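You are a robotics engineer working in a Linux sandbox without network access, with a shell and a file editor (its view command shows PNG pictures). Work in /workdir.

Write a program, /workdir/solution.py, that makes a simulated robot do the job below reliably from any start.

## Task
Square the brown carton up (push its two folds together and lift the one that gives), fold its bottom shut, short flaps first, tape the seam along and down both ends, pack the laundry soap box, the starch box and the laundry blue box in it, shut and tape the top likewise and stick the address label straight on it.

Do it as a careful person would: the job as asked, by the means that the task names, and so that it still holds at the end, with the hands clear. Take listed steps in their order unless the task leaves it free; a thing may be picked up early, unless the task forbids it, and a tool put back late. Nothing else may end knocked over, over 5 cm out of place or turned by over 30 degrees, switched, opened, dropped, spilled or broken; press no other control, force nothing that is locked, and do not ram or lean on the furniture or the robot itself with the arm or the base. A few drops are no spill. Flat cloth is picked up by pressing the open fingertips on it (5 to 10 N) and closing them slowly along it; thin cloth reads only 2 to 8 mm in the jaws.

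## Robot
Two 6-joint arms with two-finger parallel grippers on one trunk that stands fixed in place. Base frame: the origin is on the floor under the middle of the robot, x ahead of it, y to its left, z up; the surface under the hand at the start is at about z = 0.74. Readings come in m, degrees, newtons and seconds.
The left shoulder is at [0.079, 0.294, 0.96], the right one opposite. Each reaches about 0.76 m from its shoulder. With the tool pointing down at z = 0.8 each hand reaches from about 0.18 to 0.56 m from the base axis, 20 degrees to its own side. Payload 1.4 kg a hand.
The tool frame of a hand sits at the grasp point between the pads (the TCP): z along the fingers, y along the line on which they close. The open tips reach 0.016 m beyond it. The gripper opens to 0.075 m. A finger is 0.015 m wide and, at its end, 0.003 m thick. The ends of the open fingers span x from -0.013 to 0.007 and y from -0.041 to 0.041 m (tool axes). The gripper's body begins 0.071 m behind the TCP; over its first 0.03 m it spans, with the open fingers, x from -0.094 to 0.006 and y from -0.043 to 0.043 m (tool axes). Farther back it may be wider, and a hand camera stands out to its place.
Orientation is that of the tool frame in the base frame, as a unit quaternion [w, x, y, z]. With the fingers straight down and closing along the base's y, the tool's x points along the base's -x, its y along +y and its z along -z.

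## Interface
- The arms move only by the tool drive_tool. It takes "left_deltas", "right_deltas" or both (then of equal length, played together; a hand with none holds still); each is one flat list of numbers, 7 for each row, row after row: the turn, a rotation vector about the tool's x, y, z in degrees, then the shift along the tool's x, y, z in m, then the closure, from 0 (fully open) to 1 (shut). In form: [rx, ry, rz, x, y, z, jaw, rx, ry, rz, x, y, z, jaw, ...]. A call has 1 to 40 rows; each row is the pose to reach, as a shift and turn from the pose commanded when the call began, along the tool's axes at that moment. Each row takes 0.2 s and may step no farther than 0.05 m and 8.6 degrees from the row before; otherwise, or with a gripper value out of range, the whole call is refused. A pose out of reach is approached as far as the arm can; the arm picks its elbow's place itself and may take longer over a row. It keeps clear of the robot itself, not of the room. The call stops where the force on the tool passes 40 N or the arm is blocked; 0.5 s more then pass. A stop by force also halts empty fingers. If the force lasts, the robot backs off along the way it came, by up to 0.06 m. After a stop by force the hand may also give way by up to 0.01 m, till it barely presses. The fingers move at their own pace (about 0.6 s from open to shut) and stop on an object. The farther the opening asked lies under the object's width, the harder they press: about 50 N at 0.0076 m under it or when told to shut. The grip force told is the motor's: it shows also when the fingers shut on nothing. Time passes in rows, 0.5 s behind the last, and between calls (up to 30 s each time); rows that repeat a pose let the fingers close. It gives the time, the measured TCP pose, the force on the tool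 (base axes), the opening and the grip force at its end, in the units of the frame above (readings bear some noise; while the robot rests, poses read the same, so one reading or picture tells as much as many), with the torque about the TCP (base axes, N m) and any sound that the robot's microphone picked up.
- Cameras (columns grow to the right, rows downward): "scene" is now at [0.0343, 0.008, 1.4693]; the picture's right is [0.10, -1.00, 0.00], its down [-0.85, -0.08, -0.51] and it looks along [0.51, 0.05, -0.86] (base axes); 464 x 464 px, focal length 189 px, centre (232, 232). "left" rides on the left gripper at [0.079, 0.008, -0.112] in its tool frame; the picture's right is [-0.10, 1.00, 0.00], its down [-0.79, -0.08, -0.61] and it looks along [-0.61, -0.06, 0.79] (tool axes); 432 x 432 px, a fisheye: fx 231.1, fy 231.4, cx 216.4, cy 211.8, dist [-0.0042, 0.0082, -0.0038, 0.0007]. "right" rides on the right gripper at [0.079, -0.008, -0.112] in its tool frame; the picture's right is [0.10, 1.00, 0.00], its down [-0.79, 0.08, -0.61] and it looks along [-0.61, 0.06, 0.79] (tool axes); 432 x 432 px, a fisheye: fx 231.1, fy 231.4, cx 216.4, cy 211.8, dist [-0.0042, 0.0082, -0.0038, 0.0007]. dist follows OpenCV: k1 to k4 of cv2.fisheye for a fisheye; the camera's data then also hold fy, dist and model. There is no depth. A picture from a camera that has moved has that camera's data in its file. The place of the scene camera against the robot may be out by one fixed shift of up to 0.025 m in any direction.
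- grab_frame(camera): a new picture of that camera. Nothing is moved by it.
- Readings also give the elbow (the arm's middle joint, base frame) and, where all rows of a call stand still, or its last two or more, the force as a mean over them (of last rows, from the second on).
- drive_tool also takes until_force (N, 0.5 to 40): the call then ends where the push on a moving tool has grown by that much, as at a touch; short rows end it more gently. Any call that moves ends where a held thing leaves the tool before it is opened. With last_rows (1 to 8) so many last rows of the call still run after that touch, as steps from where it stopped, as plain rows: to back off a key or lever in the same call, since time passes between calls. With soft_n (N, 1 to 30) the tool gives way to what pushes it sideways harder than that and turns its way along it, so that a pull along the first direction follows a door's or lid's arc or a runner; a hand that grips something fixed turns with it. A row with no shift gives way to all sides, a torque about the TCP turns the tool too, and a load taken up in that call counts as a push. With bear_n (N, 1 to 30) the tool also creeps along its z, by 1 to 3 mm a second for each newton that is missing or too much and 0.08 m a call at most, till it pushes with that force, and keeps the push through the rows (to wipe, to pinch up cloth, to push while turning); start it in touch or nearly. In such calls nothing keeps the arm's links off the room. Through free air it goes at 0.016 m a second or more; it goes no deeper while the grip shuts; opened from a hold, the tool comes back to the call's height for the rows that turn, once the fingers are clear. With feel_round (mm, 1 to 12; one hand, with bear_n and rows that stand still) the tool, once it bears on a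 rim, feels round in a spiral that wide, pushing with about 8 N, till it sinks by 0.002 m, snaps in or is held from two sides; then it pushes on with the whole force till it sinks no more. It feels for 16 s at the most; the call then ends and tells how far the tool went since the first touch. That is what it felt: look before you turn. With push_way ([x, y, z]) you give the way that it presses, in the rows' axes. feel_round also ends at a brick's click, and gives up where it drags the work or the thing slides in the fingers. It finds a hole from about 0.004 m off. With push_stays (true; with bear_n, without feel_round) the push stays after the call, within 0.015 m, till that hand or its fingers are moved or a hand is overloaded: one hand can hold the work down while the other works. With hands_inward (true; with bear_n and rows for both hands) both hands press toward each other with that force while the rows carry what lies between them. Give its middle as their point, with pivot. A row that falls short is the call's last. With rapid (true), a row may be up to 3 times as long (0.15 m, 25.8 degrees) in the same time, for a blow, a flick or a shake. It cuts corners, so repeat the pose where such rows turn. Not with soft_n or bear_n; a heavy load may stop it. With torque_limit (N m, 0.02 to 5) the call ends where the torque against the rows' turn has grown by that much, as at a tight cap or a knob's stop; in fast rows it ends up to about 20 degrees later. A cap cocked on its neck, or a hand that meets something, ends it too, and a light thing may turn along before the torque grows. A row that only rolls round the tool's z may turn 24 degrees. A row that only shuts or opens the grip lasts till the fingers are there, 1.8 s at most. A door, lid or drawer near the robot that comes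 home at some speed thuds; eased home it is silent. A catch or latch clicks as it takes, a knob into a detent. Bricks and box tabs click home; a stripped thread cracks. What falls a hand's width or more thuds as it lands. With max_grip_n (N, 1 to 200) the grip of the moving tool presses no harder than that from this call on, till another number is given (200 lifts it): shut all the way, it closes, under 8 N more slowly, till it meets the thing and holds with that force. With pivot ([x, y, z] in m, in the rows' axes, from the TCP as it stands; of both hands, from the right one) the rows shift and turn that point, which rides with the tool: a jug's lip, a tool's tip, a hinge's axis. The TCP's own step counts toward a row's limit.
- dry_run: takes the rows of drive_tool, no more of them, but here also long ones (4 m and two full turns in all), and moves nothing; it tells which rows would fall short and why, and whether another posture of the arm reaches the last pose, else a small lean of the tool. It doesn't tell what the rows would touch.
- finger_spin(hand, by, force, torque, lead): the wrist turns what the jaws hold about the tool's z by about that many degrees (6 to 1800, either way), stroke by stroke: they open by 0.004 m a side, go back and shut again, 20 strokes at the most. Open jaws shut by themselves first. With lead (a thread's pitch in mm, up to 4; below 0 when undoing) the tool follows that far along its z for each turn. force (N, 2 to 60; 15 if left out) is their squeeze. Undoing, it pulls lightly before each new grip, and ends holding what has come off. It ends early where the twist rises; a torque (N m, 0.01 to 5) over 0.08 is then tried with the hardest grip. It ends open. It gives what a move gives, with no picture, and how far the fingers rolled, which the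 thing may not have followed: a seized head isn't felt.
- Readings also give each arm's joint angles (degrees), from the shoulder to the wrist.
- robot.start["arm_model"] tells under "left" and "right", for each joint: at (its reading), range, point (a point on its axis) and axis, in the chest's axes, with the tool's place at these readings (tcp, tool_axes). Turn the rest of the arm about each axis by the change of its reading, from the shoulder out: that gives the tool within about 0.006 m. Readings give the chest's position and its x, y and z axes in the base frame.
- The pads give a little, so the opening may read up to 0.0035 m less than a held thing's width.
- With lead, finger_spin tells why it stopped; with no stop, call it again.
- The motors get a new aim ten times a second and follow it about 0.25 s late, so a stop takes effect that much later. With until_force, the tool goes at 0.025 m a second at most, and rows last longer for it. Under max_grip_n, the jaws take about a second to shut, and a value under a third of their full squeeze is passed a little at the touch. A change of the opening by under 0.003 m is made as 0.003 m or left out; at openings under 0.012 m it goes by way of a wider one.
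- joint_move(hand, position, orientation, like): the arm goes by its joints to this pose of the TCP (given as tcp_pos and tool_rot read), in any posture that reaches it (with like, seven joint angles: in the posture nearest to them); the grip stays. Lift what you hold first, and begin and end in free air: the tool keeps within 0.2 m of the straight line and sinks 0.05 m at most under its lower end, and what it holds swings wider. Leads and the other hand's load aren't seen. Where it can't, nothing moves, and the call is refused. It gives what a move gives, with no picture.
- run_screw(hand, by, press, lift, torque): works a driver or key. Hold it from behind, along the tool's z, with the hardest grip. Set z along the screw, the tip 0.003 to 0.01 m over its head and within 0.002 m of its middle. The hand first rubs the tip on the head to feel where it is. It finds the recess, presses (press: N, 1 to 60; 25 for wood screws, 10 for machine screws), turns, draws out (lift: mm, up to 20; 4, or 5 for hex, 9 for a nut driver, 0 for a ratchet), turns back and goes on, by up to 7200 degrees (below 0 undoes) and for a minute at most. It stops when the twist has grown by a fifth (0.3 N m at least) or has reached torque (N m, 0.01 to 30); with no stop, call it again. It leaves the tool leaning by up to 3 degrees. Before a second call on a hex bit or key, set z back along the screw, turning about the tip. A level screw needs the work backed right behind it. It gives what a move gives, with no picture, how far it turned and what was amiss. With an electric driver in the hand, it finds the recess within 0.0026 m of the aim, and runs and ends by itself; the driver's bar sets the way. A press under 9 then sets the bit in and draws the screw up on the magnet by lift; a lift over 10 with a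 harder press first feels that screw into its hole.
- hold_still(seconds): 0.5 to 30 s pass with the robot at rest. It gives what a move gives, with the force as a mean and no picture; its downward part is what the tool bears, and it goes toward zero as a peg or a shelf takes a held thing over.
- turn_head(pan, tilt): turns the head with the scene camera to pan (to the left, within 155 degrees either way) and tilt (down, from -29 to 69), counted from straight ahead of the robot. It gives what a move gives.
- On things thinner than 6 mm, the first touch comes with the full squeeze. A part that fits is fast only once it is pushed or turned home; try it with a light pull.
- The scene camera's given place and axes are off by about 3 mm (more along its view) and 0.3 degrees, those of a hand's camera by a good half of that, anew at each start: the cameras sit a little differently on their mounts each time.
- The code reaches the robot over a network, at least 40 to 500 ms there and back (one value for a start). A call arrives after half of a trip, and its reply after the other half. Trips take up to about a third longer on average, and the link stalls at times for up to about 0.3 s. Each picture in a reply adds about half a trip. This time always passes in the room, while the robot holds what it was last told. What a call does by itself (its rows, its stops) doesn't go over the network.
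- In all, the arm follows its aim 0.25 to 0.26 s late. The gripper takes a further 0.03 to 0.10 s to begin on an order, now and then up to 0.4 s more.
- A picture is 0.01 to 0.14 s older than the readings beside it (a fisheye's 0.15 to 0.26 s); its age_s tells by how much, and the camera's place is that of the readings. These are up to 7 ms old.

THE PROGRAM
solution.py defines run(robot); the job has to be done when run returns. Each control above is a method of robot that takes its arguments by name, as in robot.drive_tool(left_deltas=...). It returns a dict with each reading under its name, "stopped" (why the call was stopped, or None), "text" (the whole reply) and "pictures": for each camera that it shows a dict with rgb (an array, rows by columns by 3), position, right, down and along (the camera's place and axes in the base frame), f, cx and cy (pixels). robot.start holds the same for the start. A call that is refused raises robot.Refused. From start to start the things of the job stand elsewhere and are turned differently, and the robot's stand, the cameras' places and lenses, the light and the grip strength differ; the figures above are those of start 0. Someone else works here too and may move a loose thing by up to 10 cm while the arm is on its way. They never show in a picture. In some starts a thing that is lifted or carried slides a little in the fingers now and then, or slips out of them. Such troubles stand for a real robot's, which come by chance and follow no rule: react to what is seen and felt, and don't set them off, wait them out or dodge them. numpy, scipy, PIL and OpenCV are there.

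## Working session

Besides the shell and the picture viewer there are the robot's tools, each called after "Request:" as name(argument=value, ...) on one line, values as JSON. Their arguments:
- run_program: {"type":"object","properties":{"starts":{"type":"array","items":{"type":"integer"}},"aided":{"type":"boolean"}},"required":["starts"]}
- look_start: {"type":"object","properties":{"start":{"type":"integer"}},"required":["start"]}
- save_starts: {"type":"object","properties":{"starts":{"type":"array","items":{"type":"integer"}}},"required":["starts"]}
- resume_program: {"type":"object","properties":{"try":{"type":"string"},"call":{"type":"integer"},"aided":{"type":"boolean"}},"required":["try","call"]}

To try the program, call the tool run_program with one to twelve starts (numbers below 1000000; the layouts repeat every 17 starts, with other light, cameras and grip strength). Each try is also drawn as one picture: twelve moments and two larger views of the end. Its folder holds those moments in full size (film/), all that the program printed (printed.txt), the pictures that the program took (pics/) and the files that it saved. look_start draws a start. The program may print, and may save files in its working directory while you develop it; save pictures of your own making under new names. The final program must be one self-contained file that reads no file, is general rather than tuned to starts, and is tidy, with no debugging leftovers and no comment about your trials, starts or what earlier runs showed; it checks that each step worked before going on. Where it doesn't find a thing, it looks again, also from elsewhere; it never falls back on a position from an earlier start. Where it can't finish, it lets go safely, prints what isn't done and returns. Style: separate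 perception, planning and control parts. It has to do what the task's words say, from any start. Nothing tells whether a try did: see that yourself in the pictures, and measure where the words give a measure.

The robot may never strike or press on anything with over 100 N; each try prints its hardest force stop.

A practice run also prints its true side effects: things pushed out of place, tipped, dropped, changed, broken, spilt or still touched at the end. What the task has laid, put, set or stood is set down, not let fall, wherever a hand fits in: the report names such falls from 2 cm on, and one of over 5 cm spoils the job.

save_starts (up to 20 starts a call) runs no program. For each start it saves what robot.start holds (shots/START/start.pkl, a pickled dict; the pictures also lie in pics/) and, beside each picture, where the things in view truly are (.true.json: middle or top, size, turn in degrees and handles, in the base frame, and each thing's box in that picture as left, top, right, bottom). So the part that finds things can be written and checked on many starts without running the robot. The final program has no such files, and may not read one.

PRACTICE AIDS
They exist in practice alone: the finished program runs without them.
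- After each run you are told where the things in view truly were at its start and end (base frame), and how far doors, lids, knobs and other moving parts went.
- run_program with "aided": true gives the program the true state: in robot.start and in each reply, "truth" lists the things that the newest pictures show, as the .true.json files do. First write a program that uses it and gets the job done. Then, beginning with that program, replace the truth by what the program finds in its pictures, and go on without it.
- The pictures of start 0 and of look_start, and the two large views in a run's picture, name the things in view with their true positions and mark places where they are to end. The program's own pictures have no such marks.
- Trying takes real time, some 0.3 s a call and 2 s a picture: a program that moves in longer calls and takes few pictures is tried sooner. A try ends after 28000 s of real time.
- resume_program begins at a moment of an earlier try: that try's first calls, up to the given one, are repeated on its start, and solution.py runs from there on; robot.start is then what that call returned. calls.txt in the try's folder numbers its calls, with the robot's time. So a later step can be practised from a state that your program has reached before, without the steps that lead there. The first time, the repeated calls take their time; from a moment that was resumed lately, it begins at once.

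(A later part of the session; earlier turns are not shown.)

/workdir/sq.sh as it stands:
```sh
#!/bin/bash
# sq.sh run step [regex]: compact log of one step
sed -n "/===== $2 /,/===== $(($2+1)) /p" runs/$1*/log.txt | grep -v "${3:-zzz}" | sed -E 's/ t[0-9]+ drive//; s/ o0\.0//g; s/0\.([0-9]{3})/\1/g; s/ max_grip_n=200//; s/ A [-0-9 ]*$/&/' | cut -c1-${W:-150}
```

```bash
cd /workdir; cat lib/99_dev.py; cat lib/60_control.py
```

```text
# ---- development only ----
import pickle, time, os, io, base64, zlib, traceback
np.set_printoptions(precision=3, suppress=True, linewidth=200)
def freeze(o):
    class P(pickle.Pickler):
        def persistent_id(s, o):
            if isinstance(o, Spy): return '@robot'
            if isinstance(o, type) and globals().get(o.__name__) is o and o.__module__ == Pose.__module__: return o.__name__
    b = io.BytesIO(); P(b, 2).dump(o); return zlib.compress(b.getvalue())
def thaw(b, robot=None):
    u = pickle.Unpickler(io.BytesIO(zlib.decompress(b))); u.persistent_load = lambda n: robot if n == '@robot' else globals()[n]
    return u.load()
def r_(v, k=0): return ' '.join(f'{x:.{k}f}' for x in np.ravel(v))
class Spy:
    def __init__(s, robot):
        s.r, s.start, s.Refused, s.n, s.job = robot, robot.start, robot.Refused, 0, None
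        s.truth = {}; s.seen = {}; s.note(robot.start); s.f = open('log.txt', 'w'); s.t0 = time.time(); s.time = 0; s.was = ()
        for d in 'ks': os.makedirs(d, exist_ok=True)
    def note(s, rep):
        if rep.get('truth'): s.seen = {t['name']: t for t in rep['truth']}; s.truth.update(s.seen)
    def __getattr__(s, name):
        def call(**kw):
            s.n += 1; rep = getattr(s.r, name)(**kw); s.note(rep); s.time = rep.get('time_s', s.time)
            if name == 'grab_frame':
                c = kw['camera']; s.pic = dict(rep['pictures'][c]); s.camera = c; return rep
            line = f"{s.n} t{s.time:.0f} {name[:5]} " + ' '.join(f"{k[0].upper()}{len(v) // 7}" if k.endswith('deltas') else f'{k}={v}' for k, v in kw.items())
            for h in ('left', 'right'):
                if h + '_deltas' in kw: line += f" {h[0].upper()}[{r_(rep[h + '_tcp_pos'], 3)} F {r_(rep[h + '_force'])} o{rep[h + '_opening'] * 1000:.1f}]"
            known = ('time_s', 'left_', 'right_', 'chest', 'head pan', 'left joints allow', 'right joints allow', 'taken', 'stops so far')
            extra = [l for l in rep.get('text', '').split('\n') if not l.startswith(known)]
            a = s.angles(); a, s.was = ' '.join(x for x in a.split('|') if x not in s.was), a.split('|')
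            s.f.write(line + ' ' + a + (' !! ' + ' | '.join(extra) if extra else '') + '\n'); s.f.flush(); return rep
        return call
    def say(s, *a): s.f.write(f'{s.n} # ' + ' '.join(str(x) for x in a) + '\n'); s.f.flush()
    def roller(s, aim, scene, end, fix):
        T = s.truth; F = seam_of(scene.carton, end); G = scene.gun.pose; t, c = T['blue tape gun'], T['brown carton']
        def res(w):
            R = from_rotvec(w) @ G.R
            return np.r_[(R @ vec(-0.0928, -0.017, 0) - np.subtract(t['handles'][0], t['centre'])) * 1000, np.degrees(np.arccos(R[2, 2])) - t['tilt'], 0.15 * w]
        from scipy.optimize import least_squares
        w = least_squares(res, np.zeros(3)).x; P = Pose(t['centre'], from_rotvec(w) @ G.R)
        W = scene.carton.pose * scene.carton.wall(FRONT)[0]; E = F.shifted(c['centre'] - W.p).turned(rot(Z, wrap(c['yaw'] - yaw_of(W.x), 180)), vec(*c['centre']))
        g = E.R.T @ P.R
        s.say('roll', r_(np.multiply(aim, (1000, 1000, 1))), '| bel', r_(F.inv()(G(ROLLER)) * 1000), '| true', r_(E.inv()(P(ROLLER)) * 1000), 'L', r_(np.degrees(np.arcsin(g[0, 0]))), 'ax', r_(np.degrees(g[::2, 2])), '| fix', r_(fix * 1000),
              'grip', r_(rotvec(scene.gun.local.R @ TAPING_GRIP.R)))
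    def angles(s):
        T = s.truth
        if 'brown carton' not in T: return ''
        g = lambda n: f"{T[n]['now']:.0f}" if n in T else '?'
        fl = lambda e: ','.join(g(f'brown carton {w} {e} flap') for w in ('left', 'back', 'right', 'front')); t = T['brown carton']
        return f"sq{g('brown carton left wall')}|B{fl('bottom')}|T{fl('top')}|@{r_(t['centre'], 3)} y{t['yaw']:.0f} t{t['tilt']:.0f}".replace('-0,', '0,').replace(',-0', ',0')
def spy_on(S):
    absorb, play = Scene.absorb, Hands.play
    def absorbing(scene, view, arm=None):
        pickle.dump(dict(S.pic, truth=list(S.seen.values()), scene=freeze(scene)), open(f'k/{S.n:03d}_{S.camera}.pkl', 'wb'))
        t = time.time(); seen = absorb(scene, view, arm); out = []
        for th, (n, share) in seen.items():
            T = S.seen.get({'tape gun': 'blue tape gun', 'carton': 'brown carton'}.get(th.name, th.name)); p = th.pose * th.wall(FRONT)[0] if th is scene.carton else th.pose
            if n >= 10 and (share < 0.5 or th.holder or th is scene.carton or np.linalg.norm(p.p - view.pose.p) < 0.26): out.append(f"{th.name.split()[-1 if 'box' not in th.name else -2]} {n}/{share:.2f}" + (f" [{r_((p.p - T['centre']) * 1000)}]" if T else ''))
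        S.f.write(f"{S.n} look {S.camera} {' '.join(out)} A {r_(scene.carton.values[6:]).replace('-0', '0')}\n")
        im = cv2.resize(np.uint8(view.rgb), None, fx=1.5, fy=1.5, interpolation=cv2.INTER_CUBIC); o = getattr(view, 'outline', None)
        if o is not None:
            for p, m, b in zip(view.project(o.points([t.blocks() for t in o.things])), view.matched, o.border):
                cv2.circle(im, tuple(int(v * 16) for v in (p + 0.5) * 1.5 - 0.5), 14, ((0, 255, 255) if b else (255, 255, 0)) if m > 0.5 else (255, 0, 0) if b else (255, 0, 255), -1, cv2.LINE_AA, 4)
        cv2.imwrite(f'k/{S.n:03d}.jpg', im[..., ::-1]); return seen
    def playing(hands, rows, **options):
        before = {arm: arm.joints for arm in rows}; play(hands, rows, **options)
        for arm, steps in rows.items():
            J = [arm.joints_read(p) for p, _ in steps[-6:]]
            open('lag.txt', 'a').write(f"{S.n} {arm.side} {r_(arm.joints, 2)} {r_(J[-1] - arm.joints, 2)} {r_(J[-1] - J[0], 2)} {r_(hands.give[arm], 2)}\n")
    Scene.absorb, Hands.play = absorbing, playing
    for name in [n for n in globals() if n.startswith('plan_')]:
        def told(*a, f=globals()[name], name=name, **k):
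            top = not S.busy; S.busy = True; t = time.time()
            try: r = f(*a, **k)
            finally: S.busy = not top
            cs = [r] if isinstance(r, Choice) else [c for x in r for c in (x if isinstance(x, list) else [x]) if isinstance(c, Choice)]
            if top and name == 'plan_work_place': S.say('goal', r.plan.goal.p, round(yaw_of(r.plan.goal.x)))
            if top: S.say(name, *[f"{c.arm and c.arm.name} c{c.cost:.1f} " + ' '.join(f'{k}={v:.3g}' for k, v in (c.values or {}).items() if np.isscalar(v)) for c in cs], f'({time.time() - t:.0f}s)')
            return r
        globals()[name] = told
def run(robot):
    S = Spy(robot); S.busy = False; first = 0; st = robot.start
    if SAVED and st['time_s'] > 1:
        off = lambda s: abs(s[3] - st['time_s']) / 1000 + sum(norm(a.reading.p - st[a.name + '_tcp_pos']) for a in s[2].scene.arms)
        best = min(((*thaw(base64.b64decode(b), S), t) for t, b in SAVED), key=off); S.n, first, job, _ = best; S.say('state off', round(off(best), 4))
    else: job = Job(S)
    spy_on(S); globals()['SPY'] = S
    if 'experiment' in globals():
        try: return experiment(job)
        except Exception as e: return S.say('FAILED', repr(e), traceback.format_exc())
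    for index, (name, step) in list(enumerate(job.steps()))[first:LAST + 1]:
        open(f's/{index}', 'wb').write(freeze((S.n, index, job))); open('s/index', 'a').write(f'{index} {S.n} {S.time:.1f}\n')
        S.say('=====', index, name, f'real {time.time() - S.t0:.0f}')
        globals()['MAX_ROWS'] = 3 if index in FINE else 40
        try: job.attempt(step) if RETRY else step()
        except Exception as e:
            S.say('FAILED', repr(e), traceback.format_exc() if not isinstance(e, Failed) else ''); print('FAILED', index, name, e)
            for c in ('scene', 'left', 'right'): cv2.imwrite(f'k/end_{c}.jpg', np.asarray(S.grab_frame(camera=c)['pictures'][c]['rgb'])[..., ::-1])
            return
    open(f's/{index + 1}', 'wb').write(freeze((S.n, index + 1, job))); open('s/index', 'a').write(f'{index + 1} {S.n} {S.time:.1f}\n')
    S.say('===== end', f'real {time.time() - S.t0:.0f}'); print('done', index)


# ============================================================================
# Control
# ============================================================================

ROW_TIME, MAX_ROWS = 0.2, 40
FULL_GRIP = 200
MAX_TRIM = vec(0.8, 1.2, 1.2, 4, 3, 3)
Stop = namedtuple("Stop", "pose opening loads", defaults=(None, ()))


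class Hands:
    """Takes the hands through true poses, allowing for their soft joints, and takes the pictures."""

    def __init__(self, robot, scene):
        self.robot, self.scene = robot, scene
        self.aim = {arm: arm.reading for arm in scene.arms}   # the commanded pose
        self.jaw = {arm: arm.opening for arm in scene.arms}
        self.trim = {arm: np.zeros(6) for arm in scene.arms}   # by how much the joints come to rest short of the command
        self.give = {arm: np.zeros(6) for arm in scene.arms}   # the part of the command that bears loads
        self.heard = ""

    def call(self, name, **arguments):
        try:
            reply = getattr(self.robot, name)(**arguments)
        except self.robot.Refused as refusal:
            raise Failed(f"{name} was refused: {refusal}") from refusal
        if "left_tcp_pos" in reply:
            self.scene.read(reply)
        self.heard = " ".join(re.findall(r"heard: (.*)", reply["text"]))
        return reply

    def picture(self, arm=None):
        camera = arm.name if arm else "scene"
        return View(self.call("grab_frame", camera=camera)["pictures"][camera])

    def look(self, arm=None):
        return self.scene.absorb(self.picture(arm), arm)

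    def wait(self, seconds):
        self.call("hold_still", seconds=seconds)

    def play(self, rows, **options):
        """Plays rows {arm: [(commanded pose, opening), ...]}, and keeps track of where the command has got to."""
        while any(rows.values()):
            deltas, count = {}, min(MAX_ROWS, *map(len, rows.values()))
            for arm, steps in rows.items():
                back = self.aim[arm].inv()
                table = [(*rotvec(back.R @ pose.R), *back(pose.p), np.clip(1 - opening / FULL_OPENING, 0, 1)) for pose, opening in steps[:count]]
                deltas[arm.name + "_deltas"] = np.round(table, 5).ravel().tolist()
            reply = self.call("drive_tool", **deltas, **options)
            shorts = re.findall(r"(left|right) hand out of reach.*?row (\d+).*?short by ([\d.]+) m and ([\d.]+) deg", reply["text"])
            count = min([count, *map(int, re.findall(r"stopped in row (\d+)", reply["text"])), *(int(short[1]) for short in shorts)])
            shorts = {name: vec(float(shift), float(turn)) for name, _, shift, turn in shorts}
            for arm, steps in rows.items():
                before, (asked, self.jaw[arm]) = steps[count - 2][0] if count > 1 else self.aim[arm], steps[count - 1]
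                self.aim[arm] = asked.toward(before, min(1.0, np.max(shorts.get(arm.name, 0) / np.maximum(asked.gap(before), (1e-4, 1)))))
                if "lies on the row's line" in reply["text"]:
                    way = steps[-1][0].p - rows[arm][0][0].p
                    self.aim[arm] = asked.shifted(way * ((arm.reading.p - asked.p) @ way) / max(way @ way, 1e-10))
                elif reply["stopped"]:
                    self.aim[arm], self.trim[arm], self.give[arm] = arm.reading, np.zeros(6), np.zeros(6)
            if reply["stopped"] and "until_force" in options:
                return
            if reply["stopped"]:
                dropped = [thing for arm in rows for thing in self.scene.held_by(arm) if "left the tool" in reply["text"]]
                raise Failed(f"a move was {reply['stopped']}", *dropped[:1])
            if any(np.any(short > (0.008, 4)) for short in shorts.values()):
                raise Failed("a hand could not get to where it was to go")
            rows = {arm: steps[count:] for arm, steps in rows.items()}

    def command(self, arm, stop):
        """The joints to command for a stop."""
        joints = arm.solve(arm.eased(stop.pose))[0]
        weights = [(thing.weight * Z, stop.pose(thing.local.p)) for thing in self.scene.held_by(arm)]
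        self.give[arm] = arm.give(joints, [*stop.loads, *weights])
        return np.clip(joints + self.give[arm] + self.trim[arm], JOINT_LOW + 0.5, JOINT_HIGH - 0.5)

    def follow(self, paths, speed=0.08, spin=30.0, **options):
        """Moves hands together along {arm: [pose or Stop, ...]}, in straight pieces."""
        rows = {arm: [(self.aim[arm], self.jaw[arm])] for arm in paths}
        for stops in zip(*paths.values()):
            stops = {arm: stop if isinstance(stop, Stop) else Stop(stop) for arm, stop in zip(paths, stops)}
            goals = {arm: arm.reading_at(self.command(arm, stop)) for arm, stop in stops.items()}
            shift, turn = np.max([rows[arm][-1][0].gap(goals[arm]) for arm in paths], axis=0)
            count = max(1, math.ceil(max(shift / speed, turn / spin) / ROW_TIME))
            for arm, stop in stops.items():
                pose, opening = rows[arm][-1]
                change = 0.0 if stop.opening is None else stop.opening - opening
                rows[arm] += [(pose.toward(goals[arm], t), opening + t * change) for t in np.arange(1, count + 1) / count]
        self.play({arm: steps[1:] + steps[-1:] for arm, steps in rows.items()}, **options)

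    def move(self, arm, *stops, **options):
        self.follow({arm: stops}, **options)

    def touch(self, arm, pose):
        """Creeps toward a pose till the hand meets something."""
        self.move(arm, pose, speed=0.006, until_force=8)

    def grip(self, arm, opening, force=FULL_GRIP):
        self.play({arm: [(self.aim[arm], opening)]}, max_grip_n=force)

    def rest(self, arm):
        """In free air: learns by how much the arm has stopped short. More than the joints can trail is an error in the aim."""
        lag = arm.joints_read(self.aim[arm]) - arm.joints - self.give[arm]
        self.trim[arm] = np.clip(lag, -MAX_TRIM, MAX_TRIM)
        if np.any(np.abs(lag) > 1.5 * MAX_TRIM):
            SPY.say('resync', arm.name, np.round(lag, 1))  # DEV
            self.aim[arm] = arm.reading_at(arm.joints + self.give[arm] + self.trim[arm])

    def settle(self, poses, tolerance=0.0015):
        """In free air: brings the hands' fingertips to {arm: pose} exactly."""
        for _ in range(3):
            for arm in poses:
                self.rest(arm)
            paths = {arm: [pose] for arm, pose in poses.items() if norm(arm.pose(TIP) - pose(TIP)) > tolerance}
            if not paths:
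                return
            self.follow(paths)

    def travel(self, arm, pose, opening=None, without=()):
        """Takes a hand to a pose through free air."""
        opening = self.jaw[arm] if opening is None else opening
        loads = [carried(thing.local, thing.balls()) for thing in self.scene.held_by(arm)]
        hand = np.vstack([hand_balls(arm.opening), *(loads or [hand_balls(opening)])])
        room = Room.of(self.scene, arm, without)
        goal, margin = arm.solve(arm.eased(pose))

        def gap_at(joints):
            return room.gap(arm.balls(joints, hand))

        way = margin > 0 and gap_at(goal) > -0.012 and find_way([arm.joints, *escapes(arm, arm.pose)], [goal, *escapes(arm, pose)], gap_at)
        if not way:
            raise Failed(f"the {arm.name} hand finds no clear way")
        postures = np.vstack([way[0], *(joint_line(a, b, 2.0)[1:] for a, b in zip(way, way[1:]))])
        postures += np.linspace(arm.joints_read(self.aim[arm]) - way[0], self.command(arm, Stop(pose)) - goal, len(postures))
        poses = [arm.reading_at(joints) for joints in postures]
        elapsed = np.cumsum([0] + [max(np.divide(a.gap(b), (0.23, 40))) + 1e-6 for a, b in zip(poses, poses[1:])])
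        progress = np.linspace(0, 1, 2 + int(elapsed[-1] / ROW_TIME))[1:]
        postures = np.column_stack([np.interp(progress * elapsed[-1], elapsed, column) for column in postures.T])
        rows = [(arm.reading_at(joints), self.jaw[arm] + t * (opening - self.jaw[arm])) for joints, t in zip(postures, progress)]
        self.play({arm: rows + rows[-1:]})
        self.rest(arm)
```

```bash
cd /workdir; W=260 ./sq.sh 086_start0 3 | head -50; grep -h -i "joint_move" -l exp/*.py src/* old/* 2>/dev/null | head
```

```text
45 # ===== 3 stand the carton bottom up real 117
45 # goal [ 0.41 -0.15  0.86] 128
45 # plan_work_place left c24.9 camera=1 skew=48 bend=-25 ease=0.5 (3s)
46 R11 R[122 -519 1.012 F 0 -1 0] 
46 # resync right [-1.5  0.5  2.2 -2.8 -2.  -2.8]
47 L29 L[296 -130 907 F 1 2 1 o74.9] 
48 look left carton 149/0.90 [-3 4 -0] A 81 0 0 0 0 0 0 0 0
49 L2 L[298 -135 902 F 0 2 1 o74.9] 
50 L5 L[355 -134 905 F -0 -0 2 o74.9] 
51 L3 L[362 -135 912 F -1 1 -2 o19.9] @451 -116 749 y-88 t4
52 L1 L[363 -138 921 F 1 -2 -1 o2.8] sq77 B0,-18,0,0 @450 -113 745 y-89 t4
53 L23 L[481 -126 966 F 3 -3 0 o2.4] B0,-6,0,0 @356 -192 864 y-53 t92
54 L16 until_force=8 L[481 -126 965 F -3 3 -1 o2.4] B0,-7,0,0 @356 -193 863 y-53 t92 !! stopped in row 7 (left hand): the force on the tool changed by as much as was asked; the commanded pose now lies on the row's line, as far along as the tool got
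55 L1 L[481 -126 965 F -1 3 0 o29.7] B0,-6,0,0 @355 -193 859 y-53 t90
56 L4 L[461 -087 993 F 2 -3 1 o29.7] 
57 L21 L[125 533 996 F 2 2 2 o29.7] @433 -122 859 y-28 t90
58 look scene carton 109/0.15 [-80 -72 1] A 81 0 -5 0 0 0 0 0 0
59 look scene carton 113/0.21 [-80 -72 1] A 81 0 -5 0 0 0 0 0 0
59 # MISHAP the carton is not where it should be
60 t119 hold_ seconds=1 
61 look scene carton 105/0.33 [-54 -37 1] A 116 0 3 0 0 0 0 0 0
62 t121 turn_ pan=-10 tilt=50 
63 look scene carton 111/0.72 [90 118 1] A 77 0 1 0 0 0 0 0 0
64 t124 turn_ pan=-10 tilt=50 
64 # plan_view right c0.1 azimuth=180 elevation=60 distance=0.34 roll=45 aside=-22 (0s)
65 R26 R[375 -029 1.014 F 1 3 0] T0,0,0,2
65 # resync right [ 2.4 -3.   5.7 -3.7  2.3 -0.2]
66 look right carton 212/0.83 [-1 8 1] A 77 1 -4 1 0 0 0 0 0
67 R27 R[132 -525 1.150 F 2 -1 2]  !! right hand out of reach, approached as far as the arm can: row 23 (row 23: joint 4 at its end (1 is at the shoulder); short by 016 m and 7.0 degrees)
67 # MISHAP a hand could not get to where it was to go
68 t144 hold_ seconds=1 
69 R5 R[108 -533 1.024 F -1 0 1] 
69 # resync right [-0.9 -0.4  5.7 -4.2 -4.2 -0.8]
70 look scene carton 111/0.79 [-1 7 1] A 77 1 -4 1 0 0 0 0 0
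70 # plan_view right c0.1 azimuth=180 elevation=60 distance=0.34 roll=45 aside=-22 (0s)
71 R26 R[341 -008 1.033 F 2 2 1] 
71 # resync right [ 0.4 -1.5  6.4 -5.5  4.4 -1.2]
72 look right carton 212/0.87 [-2 7 1] A 77 0 -5 1 0 0 0 0 0
72 look right carton 221/0.87 [-2 7 1] A 77 0 -5 1 4 0 0 0 0
73 R25 R[097 -533 1.019 F -1 2 -0] 
73 # resync right [ 0.3  0.3  4.  -4.1 -4.5  0.2]
73 # ===== 4 fold a short flap of the bottom real 230
```

```bash
cd /workdir; cat lib/20_arm.py; for r in runs/086*; do echo $r; grep resync $r/log.txt | head -4; done
```

```text
# ============================================================================
# Arm model
# ============================================================================

FULL_OPENING = 0.075
UPPER_ARM, FOREARM, FOREARM_CRANK, WRIST_LINK = 0.264, 0.2523, 13.76, 0.074
TCP_FROM_WRIST = vec(0.044, 0.0, 0.1663)
TIP = vec(0, 0, 0.016)
JOINT_LOW = vec(-148, -88, 2, -88, 2, -118)
JOINT_HIGH = vec(173, 118, 175, 88, 178, 118)
JOINT_STIFFNESS = vec(4.2, 4.2, 4.2, 0.24, 0.24, 0.2)   # N m per degree


def hand_balls(opening):
    """Balls (x, y, z, radius in tool axes) that cover a hand, from the fingertips up."""
    balls = []
    for z, back, thickness in ((0.0145, -0.007, 0.003), (0.002, -0.018, 0.006), (-0.011, -0.03, 0.009), (-0.024, -0.043, 0.013),
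                               (-0.037, -0.057, 0.017), (-0.049, -0.076, 0.021), (-0.061, -0.094, 0.024)):
        for x in np.linspace(0.008 - thickness / 2, back + thickness / 2, 2 + int(-back / 0.024)):
            balls += [(x, side * (opening + thickness) / 2, z, thickness / 2 + 0.001) for side in (-1, 1)]
    balls += [(x, y, -0.083, 0.014) for x in np.linspace(-0.082, -0.006, 4) for y in np.linspace(-0.032, 0.032, 4)]
    balls += [(-0.078, 0, -0.1, 0.018)] + [(-0.042, 0, z, 0.031) for z in np.linspace(-0.11, -0.19, 4)]
    balls += [(x, 0, -0.12, 0.010) for x in (0.0, 0.02, 0.04, 0.06)] + [(0.086, 0, -0.121, 0.024)]
    return np.array(balls)


def carried(pose, balls):
    return np.column_stack([pose(balls[:, :3]), balls[:, 3]])


class Arm:
    """An arm's kinematics. `values` tells how it truly stands against its readings: base, joints and tool."""

    SPREAD = vec(0.012, 0.006, 0.006, *[0.8] * 3, 0.7, 0.8, 0.8, 2.5, 1.8, 2.2, *[0.002] * 3, *[0.5] * 3)
    DRIFT = vec(*[0.0005] * 3, *[0.0] * 3, 0.1, 0.15, 0.15, 0.5, 0.4, 0.4, *[0.0005] * 3, *[0.1] * 3)

    def __init__(self, name):
        self.name = name
        self.side = 1.0 if name == "left" else -1.0
        self.mount = vec(0.06, 0.3 * self.side, 0.96)
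        self.reading = Pose()
        self.opening = FULL_OPENING
        self.set(np.zeros(len(self.SPREAD)))

    def set(self, values):
        self.values = values
        self.base = nudge(values[:6]).shifted(self.mount)
        self.offsets = values[6:12]
        self.tool = nudge(values[12:])
        self.base_inv, self.tool_inv = self.base.inv(), self.tool.inv()

    def _solve(self, pose):
        wrist = pose.p - pose.R @ TCP_FROM_WRIST
        azimuth = yaw_of(wrist)
        c, s = cos(azimuth), sin(azimuth)
        (x0, y0, z0), (x1, y1, z1), (x2, y2, z2) = pose.R.tolist()
        swing = math.degrees(math.asin(max(-1.0, min(1.0, c * z1 - s * z0))))
        pitch = (atan2(c * z0 + s * z1, z2) + 45) % 360 - 45
        cp, sp = cos(pitch), sin(pitch)
        out, up = math.hypot(wrist[0], wrist[1]) - 0.02 - WRIST_LINK * sp, wrist[2] - WRIST_LINK * cp
        span = math.hypot(out, up)
        cosine = (span ** 2 - UPPER_ARM ** 2 - FOREARM ** 2) / (2 * UPPER_ARM * FOREARM)
        bend = math.degrees(math.acos(max(-1.0, min(1.0, cosine))))
        shoulder = atan2(out, up) - atan2(FOREARM * sin(bend), UPPER_ARM + FOREARM * cos(bend))
        elbow = bend + FOREARM_CRANK
        roll = atan2(sp * y2 - cp * (c * y0 + s * y1), cp * (c * x0 + s * x1) - sp * x2)
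        joints = vec(-self.side * azimuth, shoulder, elbow, pitch - shoulder - elbow, 90 + self.side * swing, -self.side * roll)
        return joints, 1000 * (UPPER_ARM + FOREARM - 0.003 - span)

    def _links(self, joints):
        out = heading(-self.side * joints[0])
        across = vec(-out[1], out[0], 0.0)

        def lean(degrees):
            return sin(degrees) * out + cos(degrees) * Z

        pitch = joints[1] + joints[2] + joints[3]
        shoulder = 0.02 * out
        elbow = shoulder + UPPER_ARM * lean(joints[1])
        knuckle = elbow + FOREARM * lean(joints[1] + joints[2] - FOREARM_CRANK)
        wrist = knuckle + WRIST_LINK * lean(pitch)
        swing = self.side * (joints[4] - 90)
        z, x = cos(swing) * lean(pitch) + sin(swing) * across, lean(pitch + 90)
        R = rot(z, -self.side * joints[5]) @ np.array([x, cross(z, x), z]).T
        return np.array([shoulder, elbow, knuckle, wrist]), Pose(wrist + R @ TCP_FROM_WRIST, R)

    def solve(self, pose):
        """Joint readings for a true tool pose and their least distance from a limit (below 0: out of reach)."""
        joints, stretch = self._solve(self.base_inv * pose * self.tool_inv)
        joints -= self.offsets
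        return joints, min(min(joints - JOINT_LOW), min(JOINT_HIGH - joints), stretch + 0.6 * self.offsets[2])

    def margin(self, *poses):
        return min(self.solve(pose)[1] for pose in poses)

    def eased(self, pose):
        """The pose, turned about the fingertips as little as brings it within reach."""
        for _ in range(10):
            margin, tip = self.margin(pose), pose(TIP)
            if margin > 2:
                break
            slope = vec(*(self.margin(pose.turned(rot(axis, 1), tip)) - margin for axis in (X, Y, Z))) + 1e-9
            pose = pose.turned(rot(slope, min((2.5 - margin) / norm(slope), 2.5)), tip)
        return pose

    def at(self, joints):
        """The true tool pose for joint readings."""
        return self.base * self._links(joints + self.offsets)[1] * self.tool

    def joints_read(self, reading):
        return self._solve(reading.shifted(-self.mount))[0]

    def reading_at(self, joints):
        return self._links(joints)[1].shifted(self.mount)

    @property
    def joints(self):
        return self.joints_read(self.reading)

    @property
    def pose(self):
        return self.at(self.joints)

    def give(self, joints, loads):
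        """How far the command must lie beyond the joints for the soft arm to exert the loads (force, point)."""
        links, tool = self._links(joints + self.offsets)
        shoulder, elbow, knuckle, wrist = self.base(links)
        across = heading(90 - self.side * joints[0])
        axes = (-self.side * Z, across, across, across, self.side * cross(unit(wrist - knuckle), across), -self.side * tool.z)
        pivots = (self.base.p, shoulder, elbow, knuckle, wrist, wrist)
        return [sum(axis @ cross(point - pivot, force) for force, point in loads) for axis, pivot in zip(axes, pivots)] / JOINT_STIFFNESS

    def balls(self, joints, on_tool):
        """Balls that cover the arm, with the balls `on_tool` riding on its tool."""
        links, tool = self._links(joints + self.offsets)
        shoulder, elbow, knuckle, wrist = self.base(links)
        across = heading(90 - self.side * joints[0])
        crank = elbow + 0.06 * rot(across, FOREARM_CRANK - 90) @ unit(knuckle - elbow)
        outward = cross(unit(wrist - knuckle), across)
        centres = LINK_MIX @ np.array([shoulder, elbow, crank, knuckle, wrist, outward])
        return np.vstack([carried(self.base * tool * self.tool, on_tool), np.column_stack([centres, LINK_RADII])])

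    def body(self):
        return self.balls(self.joints, hand_balls(self.opening))


LINK_MIX = np.vstack([np.linspace([0.3, 0.7, 0, 0, 0, 0], [0, 1, 0, 0, 0, 0], 2), np.linspace([0, 0, 1, 0, 0, 0], [0, 0, 0, 1, 0, 0], 7),
                      [[0, 0, 0, 0, 1, 0.08], [0, 0, 0, 0, 1, 0.045], [0, 0, 0, 0.5, 0.5, 0.05]]])
LINK_RADII = np.r_[0.06, 0.07, np.linspace(0.06, 0.048, 7), 0.032, 0.032, 0.04]
runs/086_start0
46 # resync right [-1.5  0.5  2.2 -2.8 -2.  -2.8]
65 # resync right [ 2.4 -3.   5.7 -3.7  2.3 -0.2]
69 # resync right [-0.9 -0.4  5.7 -4.2 -4.2 -0.8]
71 # resync right [ 0.4 -1.5  6.4 -5.5  4.4 -1.2]
runs/086_start1
22 # resync left [ 0.3 -1.2  2.2 -1.5 -0.2  0.1]
142 # resync left [ -2.3 -23.2 -27.8  36.4  18.5   0.8]
145 # resync left [ 2.2  1.7 -4.4  4.   3.2  2.9]
155 # resync left [-3.3  1.4 -6.8  3.5 -4.1 -1.9]
runs/086_start4
48 # resync right [-2.1  0.   2.9 -3.  -2.3 -1.7]
50 # resync right [ 0.4 -1.4  3.1 -4.7  2.2 -2.1]
53 # resync right [ -1.9   1.9   1.3 -10.4  -1.6  -6.6]
84 # resync right [-0.6  3.  -0.1 -6.1 -1.1 -3.3]
runs/086_start5
47 # resync right [-1.2  0.2  2.7 -3.1 -1.5 -1.4]
60 # resync right [ 0.1 -1.9  3.6 -2.7  1.2 -0.9]
73 # resync right [ 0.2  0.6  2.4 -4.2 -3.2 -0.1]
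82 # resync right [ 0.1 -1.3  2.4 -3.3  2.2 -1.4]
```

```bash
cd /workdir; ls runs/086_start0 runs/086_start0/film; sed -n 1,200p runs/086_start0/calls.txt | sed -n '52,60p' | cut -c1-200; cat mont.py | head -30; awk '$1>=43 && $1<=47' runs/085_start0/lag.txt; echo; awk '$1>=43 && $1<=47' runs/086_start0/lag.txt
```

```text
runs/086_start0:
calls.txt
film
film.png
k
lag.txt
log.txt
pics
printed.txt
s
solution.py

runs/086_start0/film:
00_0s.png
01_13s.png
02_38s.png
03_55s.png
04_82s.png
05_95s.png
06_116s.png
07_121s.png
08_163s.png
09_184s.png
10_223s.png
11_241s.png
52 100.7 s drive_tool
53 106.1 s drive_tool
54 108.2 s drive_tool
55 109.4 s drive_tool
56 111.0 s drive_tool
57 116.0 s drive_tool
58 116.2 s grab_frame
59 116.8 s grab_frame
60 119.0 s hold_still
#!/usr/bin/env python3
"""mont.py run name... : montage of k/NAME.jpg"""
import sys,glob,cv2,numpy as np,os
ims=[]; run=None
for a in sys.argv[1:]:
    if '_start' in a: run=glob.glob(f'/workdir/runs/{a}')[0]; continue
    n,*crop=a.split(':'); f=glob.glob(f'{run}/film/{n[1:]}*')[0] if n[0]=='f' else f'{run}/k/{int(n):03d}.jpg' if n.isdigit() else f'{run}/k/{n}.jpg'
    im=cv2.imread(f)
    if crop: x,y,w=map(float,crop[0].split(',')); H,W=im.shape[:2]; im=im[int(y*H):int(y*H+w*H),int(x*W):int(x*W+w*H)]
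    S=int(os.environ.get('S',480)); im=cv2.resize(im,(S*im.shape[1]//im.shape[0],S),interpolation=cv2.INTER_AREA if im.shape[0]>S else cv2.INTER_CUBIC); cv2.putText(im,n,(4,16),0,0.55,(0,0,255),2); ims.append(im)
c=int(os.environ.get('C',3 if len(ims)!=4 else 2)); W=max(i.shape[1] for i in ims); ims=[np.pad(i,((0,0),(0,W-i.shape[1]),(0,0))) for i in ims]
while len(ims)>c and len(ims)%c: ims.append(ims[0]*0)
cv2.imwrite('/workdir/v/m.png',np.vstack([np.hstack(ims[i:i+c]) for i in range(0,len(ims),c)]))
43 -1.0 -12.22 23.53 95.53 54.19 54.96 -12.01 -0.35 0.20 -0.40 0.49 -0.89 -0.19 -6.98 1.67 -8.10 11.45 -1.11 -8.52 0.00 0.00 0.00 0.00 0.00 0.00
45 -1.0 -71.71 -1.40 101.29 79.55 90.74 -15.76 -0.32 0.19 0.21 0.26 0.29 0.04 -25.04 -10.50 2.68 10.59 15.57 -1.48 0.00 0.00 0.00 0.00 0.00 0.00
46 1.0 73.67 30.05 131.53 -56.55 111.06 -63.05 -0.14 -0.09 0.31 -0.28 -0.08 -0.29 6.23 21.86 10.29 -35.22 0.98 -2.13 0.00 0.00 0.00 0.00 0.00 0.00

43 -1.0 13.18 26.69 109.61 21.17 58.76 18.10 0.61 -0.85 2.67 -2.51 3.21 -1.31 4.22 2.92 1.83 -7.29 0.91 4.76 0.00 0.38 0.26 0.82 1.81 -0.65
44 -1.0 -11.74 24.92 93.00 54.89 54.98 -10.67 -0.23 -1.23 1.67 -1.33 -1.68 -1.69 -6.82 1.60 -7.98 11.29 -1.10 -8.33 0.00 0.00 0.00 0.00 0.00 0.00
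46 -1.0 -70.00 -1.18 98.38 81.70 92.25 -13.56 -1.55 0.54 2.16 -2.84 -2.03 -2.81 -25.06 -10.23 2.47 10.64 15.53 -1.69 0.00 0.00 0.00 0.00 0.00 0.00
47 1.0 72.54 27.38 133.57 -55.86 111.06 -62.66 0.22 0.96 -0.16 -1.24 0.54 -0.81 6.23 21.95 10.45 -35.52 0.98 -2.20 0.00 0.00 0.00 0.00 0.00 0.00
```

View /workdir/runs/086_start0/film.png

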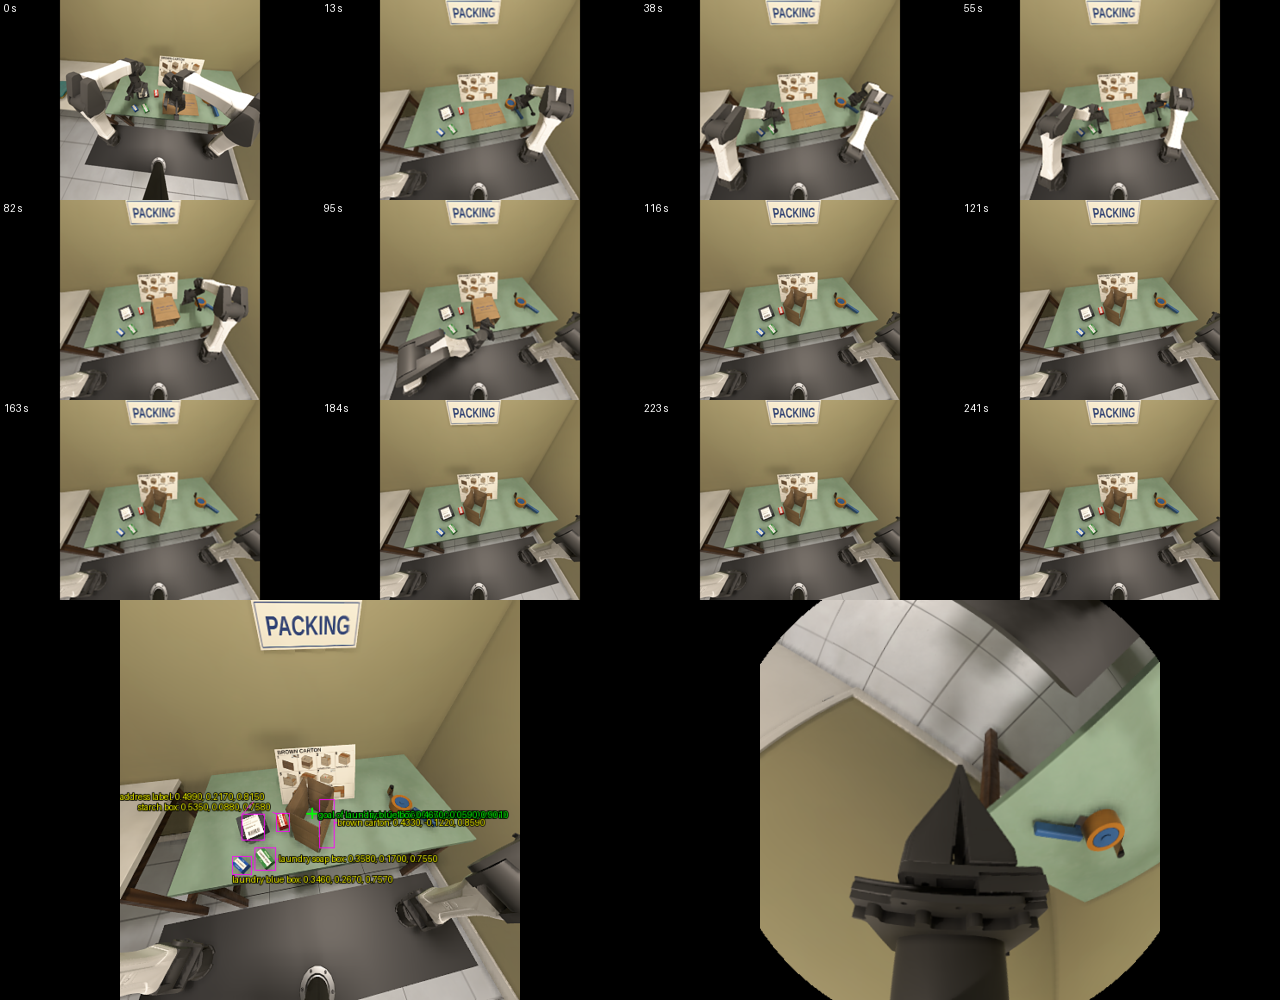

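```bash
cd /workdir; sed -n '/def play/,/def command/p' runs/085_start0/solution.py; W=250 ./sq.sh 086_start0 2 "look" | head -24; awk '$1>=18 && $1<=34 {print $1,$2,"|",$9,$10,$11,$12,$13,$14}' runs/086_start0/lag.txt
```

```text
    def play(self, rows, **options):
        """Plays rows {arm: [(commanded pose, opening), ...]}."""
        for first in range(0, len(next(iter(rows.values()))), MAX_ROWS):
            deltas = {}
            for arm, steps in rows.items():
                back, steps = self.aim[arm].inv(), steps[first:first + MAX_ROWS]
                table = [(*rotvec(back.R @ pose.R), *back(pose.p), np.clip(1 - opening / FULL_OPENING, 0, 1)) for pose, opening in steps]
                deltas[arm.name + "_deltas"] = np.round(table, 5).ravel().tolist()
            reply = self.call("drive_tool", **deltas, **options)
            short = any(float(shift) > 0.008 or float(turn) > 4 for shift, turn in re.findall(r"short by ([\d.]+) m and ([\d.]+) deg", reply["text"]))
            for arm, steps in rows.items():
                self.aim[arm], self.jaw[arm] = steps[first:first + MAX_ROWS][-1]
                if reply["stopped"] or short:
                    self.aim[arm], self.trim[arm], self.give[arm] = arm.reading, np.zeros(6), np.zeros(6)
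            if reply["stopped"] and "until_force" in options:
                return
            if reply["stopped"] or short:
                raise Failed(f"a move was stopped: {reply['stopped'] or 'out of reach'}")

    def command(self, arm, stop):
    def playing(hands, rows, **options):
        before = {arm: arm.joints for arm in rows}; play(hands, rows, **options)
        for arm, steps in rows.items():
            J = [arm.joints_read(p) for p, _ in steps[-6:]]
            open('lag.txt', 'a').write(f"{S.n} {arm.side} {r_(arm.joints, 2)} {r_(J[-1] - arm.joints, 2)} {r_(J[-1] - J[0], 2)} {r_(hands.give[arm], 2)}\n")
    Scene.absorb, Hands.play = absorbing, playing
    for name in [n for n in globals() if n.startswith('plan_')]:
        def told(*a, f=globals()[name], name=name, **k):
            top = not S.busy; S.busy = True; t = time.time()
            try: r = f(*a, **k)
            finally: S.busy = not top
            cs = [r] if isinstance(r, Choice) else [c for x in r for c in (x if isinstance(x, list) else [x]) if isinstance(c, Choice)]
            if top and name == 'plan_work_place': S.say('goal', r.plan.goal.p, round(yaw_of(r.plan.goal.x)))
            if top: S.say(name, *[f"{c.arm and c.arm.name} c{c.cost:.1f} " + ' '.join(f'{k}={v:.3g}' for k, v in (c.values or {}).items() if np.isscalar(v)) for c in cs], f'({time.time() - t:.0f}s)')
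            return r
        globals()[name] = told
def run(robot):
    S = Spy(robot); S.busy = False; first = 0; st = robot.start
    if SAVED and st['time_s'] > 1:
        off = lambda s: abs(s[3] - st['time_s']) / 1000 + sum(norm(a.reading.p - st[a.name + '_tcp_pos']) for a in s[2].scene.arms)
        best = min(((*thaw(base64.b64decode(b), S), t) for t, b in SAVED), key=off); S.n, first, job, _ = best; S.say('state off', round(off(best), 4))
    else: job = Job(S)
    spy_on(S); globals()['SPY'] = S
    if 'experiment' in globals():
        try: return experiment(job)
        except Exception as e: return S.say('FAILED', repr(e), traceback.format_exc())
    for index, (name, step) in list(enumerate(job.steps()))[first:LAST + 1]:
        open(f's/{index}', 'wb').write(freeze((S.n, index, job))); open('s/index', 'a').write(f'{index} {S.n} {S.time:.1f}\n')
        S.say('=====', index, name, f'real {time.time() - S.t0:.0f}')
        globals()['MAX_ROWS'] = 3 if index in FINE else 40
        try: job.attempt(step) if RETRY else step()
        except Exception as e:
            S.say('FAILED', repr(e), traceback.format_exc() if not isinstance(e, Failed) else ''); print('FAILED', index, name, e)
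            for c in ('scene', 'left', 'right'): cv2.imwrite(f'k/end_{c}.jpg', np.asarray(S.grab_frame(camera=c)['pictures'][c]['rgb'])[..., ::-1])
            return
    open(f's/{index + 1}', 'wb').write(freeze((S.n, index + 1, job))); open('s/index', 'a').write(f'{index + 1} {S.n} {S.time:.1f}\n')
    S.say('===== end', f'real {time.time() - S.t0:.0f}'); print('done', index)
21 # ===== 2 square the carton up real 48
21 # plan_squaring left c0.1 fore=15 turn=0 lean=38 high_lean=35 right c0.0 fore=15 turn=0 lean=38 high_lean=35 (0s)
22 L19 L[409 051 800 F 0 -0 2] 
24 R11 R[422 -356 796 F -0 0 1] 
26 L4 R4 L[411 029 775 F 1 0 1] R[424 -353 767 F -1 1 0] 
29 L2 R2 L[412 027 769 F -2 1 2] R[425 -352 756 F -2 1 1] 
30 L11 until_force=8 L[413 027 763 F 2 1 1]  !! stopped in row 10 (left hand): the force on the tool changed by as much as was asked; the commanded pose now lies on the row's line, as far along as the tool got
31 R12 until_force=8 R[426 -352 750 F -0 -1 1]  !! stopped in row 12 (right hand): the force on the tool changed by as much as was asked; the commanded pose now lies on the row's line, as far along as the tool got
32 L2 R2 L[413 027 769 F 1 -1 -1] R[427 -352 756 F 2 -2 -2] 
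33 L2 R2 L[411 021 768 F -2 2 1] R[425 -346 757 F 2 -1 -1] 
34 L2 R2 L[412 021 766 F -1 1 1] R[426 -346 758 F 2 -1 -1] 
35 L5 R5 L[413 017 765 F -2 4 1] R[425 -333 757 F 2 -5 -1] @447 -085 742 y-88 t0
35 # push (2, 4, 002) [0. 0. 1.] [ 7.  2. -0.]
36 L6 R6 L[413 014 765 F -4 16 5] R[426 -329 763 F 2 -16 -0] sq4
36 # push (5, 15.0, 002) [-3.  1.  0.] [10.  1.  0.]
37 L3 R3 L[413 013 765 F -2 18 8] R[426 -327 774 F -0 -18 -0] sq8
37 # push (10, 18.0, 002) [-3.  1.  0.] [11. -1.  1.]
38 L9 R9 L[414 009 772 F -1 9 -2] R[427 -294 852 F 2 -8 3] sq48 @451 -090 745 y-89 t2
38 # push (45, 8.5, 002) [1. 7. 1.] [12.  3.  3.]
39 L11 R11 L[413 -016 768 F -2 3 -1] R[424 -213 892 F 1 -2 2] sq98 @449 -118 745 y-89 t2
39 # push (90, 5) [-1.  3. -0.] [16.  2.  3.]
40 R3 R[423 -209 889 F 3 -2 8] sq100
41 L6 L[415 025 803 F 1 -1 -1] sq98 @449 -118 742 y-89 t0
42 L20 L[124 527 998 F 0 -1 -0] 
18 -1.0 | 0.07 0.77 0.38 -2.27 -2.13 -0.43
19 -1.0 | 0.07 -0.17 0.32 -1.29 -2.18 -0.38
20 -1.0 | -0.26 -0.27 0.46 -1.01 -1.99 -0.78
22 1.0 | 0.37 0.15 -0.36 0.12 -0.34 0.30
24 -1.0 | 0.06 -0.44 0.72 -1.45 -1.71 -0.57
26 1.0 | 0.30 0.15 -0.45 0.12 -0.28 0.23
26 -1.0 | 0.08 -0.56 0.84 -1.94 -1.97 -0.24
29 1.0 | 0.11 0.03 -0.08 -0.47 -0.36 0.07
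29 -1.0 | 0.21 -0.25 0.32 -1.53 -1.93 -0.49
30 1.0 | 0.24 0.62 0.12 -1.04 0.52 -0.14
31 -1.0 | 0.58 0.74 -0.09 -2.03 -1.20 -0.75
32 1.0 | 0.24 -0.36 0.13 0.01 0.49 -0.03
32 -1.0 | 0.45 -0.27 0.14 -1.06 -1.15 -0.83
33 1.0 | 0.33 0.15 -0.29 -0.07 0.79 0.13
33 -1.0 | 0.42 -0.42 0.33 -1.61 -1.15 -0.44
34 1.0 | 0.34 0.22 -0.27 -0.29 0.69 0.37
34 -1.0 | 0.39 -0.25 0.16 -1.44 -1.19 -0.41
```

```bash
cd /workdir; ls exp | tail -3; grep -n "def quat\|def from_quat\|def rotvec\|def from_rotvec" -A6 lib/10_geometry.py | head -50; grep -n "def read" -A14 lib/45_scene.py; awk '{m=0; for(i=9;i<=14;i++) {a=$i<0?-$i:$i; if(a>m)m=a}; g=0; for(i=21;i<=26;i++) g+=$i*$i; if(g==0) printf "%s%s:%.1f ", $1,($2>0?"L":"R"),m}' runs/085_start5/lag.txt | cut -c1-2500; grep -n until_force runs/085_start5/log.txt | cut -c1-100
```

```text
x2.py
x3.py
x4.py
67:def from_rotvec(degrees):
68-    return cv2.Rodrigues(np.radians(degrees))[0]
69-
70-
71:def rotvec(R):
72-    """Rotation vector of R, in degrees."""
73-    return np.degrees(cv2.Rodrigues(R)[0].ravel())
74-
75-
76-def rot(axis, degrees):
77-    return from_rotvec(axis * (degrees / norm(axis)))
27:    def read(self, reply):
28-        for arm in self.arms:
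29-            turn = Rotation.from_quat(np.roll(reply[arm.name + "_tool_rot"], -1)).as_matrix()
30-            arm.reading, arm.opening = Pose(reply[arm.name + "_tcp_pos"], turn), reply[arm.name + "_opening"]
31-
32-    def things(self):
33-        return [thing for thing in self.marks if thing.found]
34-
35-    def held_by(self, arm):
36-        return [thing for thing in self.marks if thing.holder is arm]
37-
38-    def put(self, thing, pose, doubt):
39-        thing.put(pose)
40-        thing.found, thing.rest = True, pose
41-        self.belief.renew(thing, RESTING * doubt + vec(0, 0, 0.0005, 0.1, 0.1, 0))
1L:0.5 2R:0.5 6R:0.5 8R:0.4 10R:0.5 11R:0.5 12R:0.4 18R:2.8 19R:0.4 20R:0.9 22L:0.7 24R:0.4 26L:0.6 26R:0.3 29L:0.8 29R:1.1 30L:2.4 31R:2.1 32L:0.3 32R:0.7 33L:0.5 33R:0.4 34L:0.6 34R:0.4 35R:1.2 41L:0.6 42L:0.4 44R:0.9 46R:0.4 47L:0.4 49L:0.2 50L:0.5 51L:0.5 52L:0.3 53L:1.5 54L:0.6 55L:1.6 56L:0.1 57L:0.4 58L:0.7 60R:0.6 62R:0.6 64R:0.5 66R:1.1 68R:0.7 70R:0.8 72R:0.4 73L:0.9 75L:0.6 76L:0.3 77L:0.6 78L:0.5 79R:0.3 81R:0.7 82R:0.7 85R:0.8 87R:0.8 89R:0.8 91L:0.4 93L:0.3 95L:0.5 96L:0.7 97L:0.3 99R:0.7 100L:0.9 101L:0.8 102L:1.1 104R:0.8 106R:0.4 108R:0.8 109R:0.9 110R:0.7 113L:0.3 115L:0.8 148L:0.4 149L:0.6 185L:0.6 186L:0.2 193R:3.3 194R:0.3 195R:0.5 198R:0.9 199L:0.6 201L:0.6 202R:0.8 204R:0.8 205L:0.8 207R:0.8 209L:0.4 209R:1.1 210L:0.4 213L:0.4 213R:0.5 214R:0.4 215L:0.5 217R:1.1 219R:1.0 220R:1.1 221R:0.7 222R:2.2 223R:0.8 224R:3.6 225R:0.6 226R:0.8 227R:1.1 229R:1.1 231R:0.9 234R:0.9 235R:0.9 236R:0.6 243R:0.8 244R:0.5 245R:1.3 247R:1.1 249R:1.1 251R:0.9 252R:0.6 253R:0.8 254R:0.8 265R:0.8 267R:1.2 268L:0.7 270L:1.4 272L:1.2 273L:1.1 274L:1.0 275L:1.6 281L:2.4 282L:0.6 283L:1.0 285L:1.1 286R:1.5 288R:1.1 290R:0.6 291R:0.7 292R:0.9 303R:1.2 305R:1.2 306L:0.8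 308L:1.1 310L:1.1 311L:0.8 312L:0.8 318L:1.4 319L:0.2 320L:0.9 322L:1.1 323R:1.8 325R:0.8 327R:0.9 328R:1.2 329R:1.4 330R:1.3 331R:1.0 342R:0.5 344R:0.9 346R:0.9 348R:0.8 350R:0.5 352R:1.0 354R:1.7 356R:1.2 357L:1.0 359L:1.1 360L:1.6 361L:1.1 362R:1.1 364R:0.3 365R:0.5 368R:0.6 370R:1.3 372R:1.0 373R:0.5 375L:0.7 377L:0.6 379L:0.7 380L:0.7 381L:0.5 383R:1.6 384L:0.4 385L:0.4 386L:0.6 388R:1.2 390R:1.7 392R:1.6 393R:1.7 394R:1.6 397L:0.4 399L:0.4 400L:0.4 433L:0.7 434L:0.5 468L:8.2 469L:14.8 475R:3.0 476R:0.1 477R:0.4 478R:0.3 480L:14.6 481R:0.7 483L:14.4 484R:0.3 486L:11.5 488L:14.2 489R:0.4 491L:14.6 492R:0.3 493L:13.7 495L:14.1 496L:14.2 497L:14.1 499L:13.7 500L:13.7 501L:14.0 502L:13.9 503L:14.0 504L:13.1 506L:9.8 508L:9.8 509L:9.8 510L:9.7 511L:8.9 512R:0.4 514L:9.3 515L:9.3 516L:15.1 517R:0.4 518R:2.4 520R:0.6 522R:0.5 524R:0.3 525R:0.5 526R:0.3 532R:3.8 533R:0.1 534R:0.6 536R:0.6 537L:14.7 
21:18 t29 drive R18 until_force=8 R[0.460 -0.619 0.769 F -2 4 -1 o21.7]  !! stopped in row 15 (right
35:30 t46 drive L12 until_force=8 L[0.360 -0.011 0.765 F -1 2 3 o0.0]  !! stopped in row 5 (left han
36:31 t50 drive R13 until_force=8 R[0.570 -0.328 0.757 F 3 -2 2 o0.0]  !! stopped in row 13 (right h
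64:55 t108 drive L16 until_force=8 L[0.485 -0.118 0.967 F 0 0 2 o2.5] sq76 B0,0,0,0 @0.364 -0.177 0.
241:193 t336 drive R18 until_force=8 R[0.468 -0.636 0.767 F 0 -1 1 o21.7]  !! stopped in row 15 (rig
279:224 t424 drive R16 until_force=8 R[0.532 -0.170 0.901 F 2 2 5 o2.5]  !! stopped in row 8 (right 
301:243 t469 drive R16 until_force=8 R[0.363 0.030 0.775 F -1 -0 2 o48.0]  !! stopped in row 14 (rig
346:281 t544 drive L16 until_force=8 L[0.341 0.002 0.782 F -1 -0 2 o45.5]  !! stopped in row 10 (lef
390:318 t620 drive L19 until_force=8 L[0.368 0.031 0.782 F -1 1 2 o41.5]  !! stopped in row 15 (left
582:468 t863 drive L4 until_force=20 L[0.506 -0.103 0.839 F 0 -0 2 o0.0] 
589:475 t884 drive R18 until_force=8 R[0.468 -0.630 0.767 F -1 -0 1 o21.7]  !! stopped in row 8 (rig
654:532 t1014 drive R19 until_force=8 R[0.438 -0.531 0.783 F -0 0 1 o21.7]  !! stopped in row 15 (ri
```

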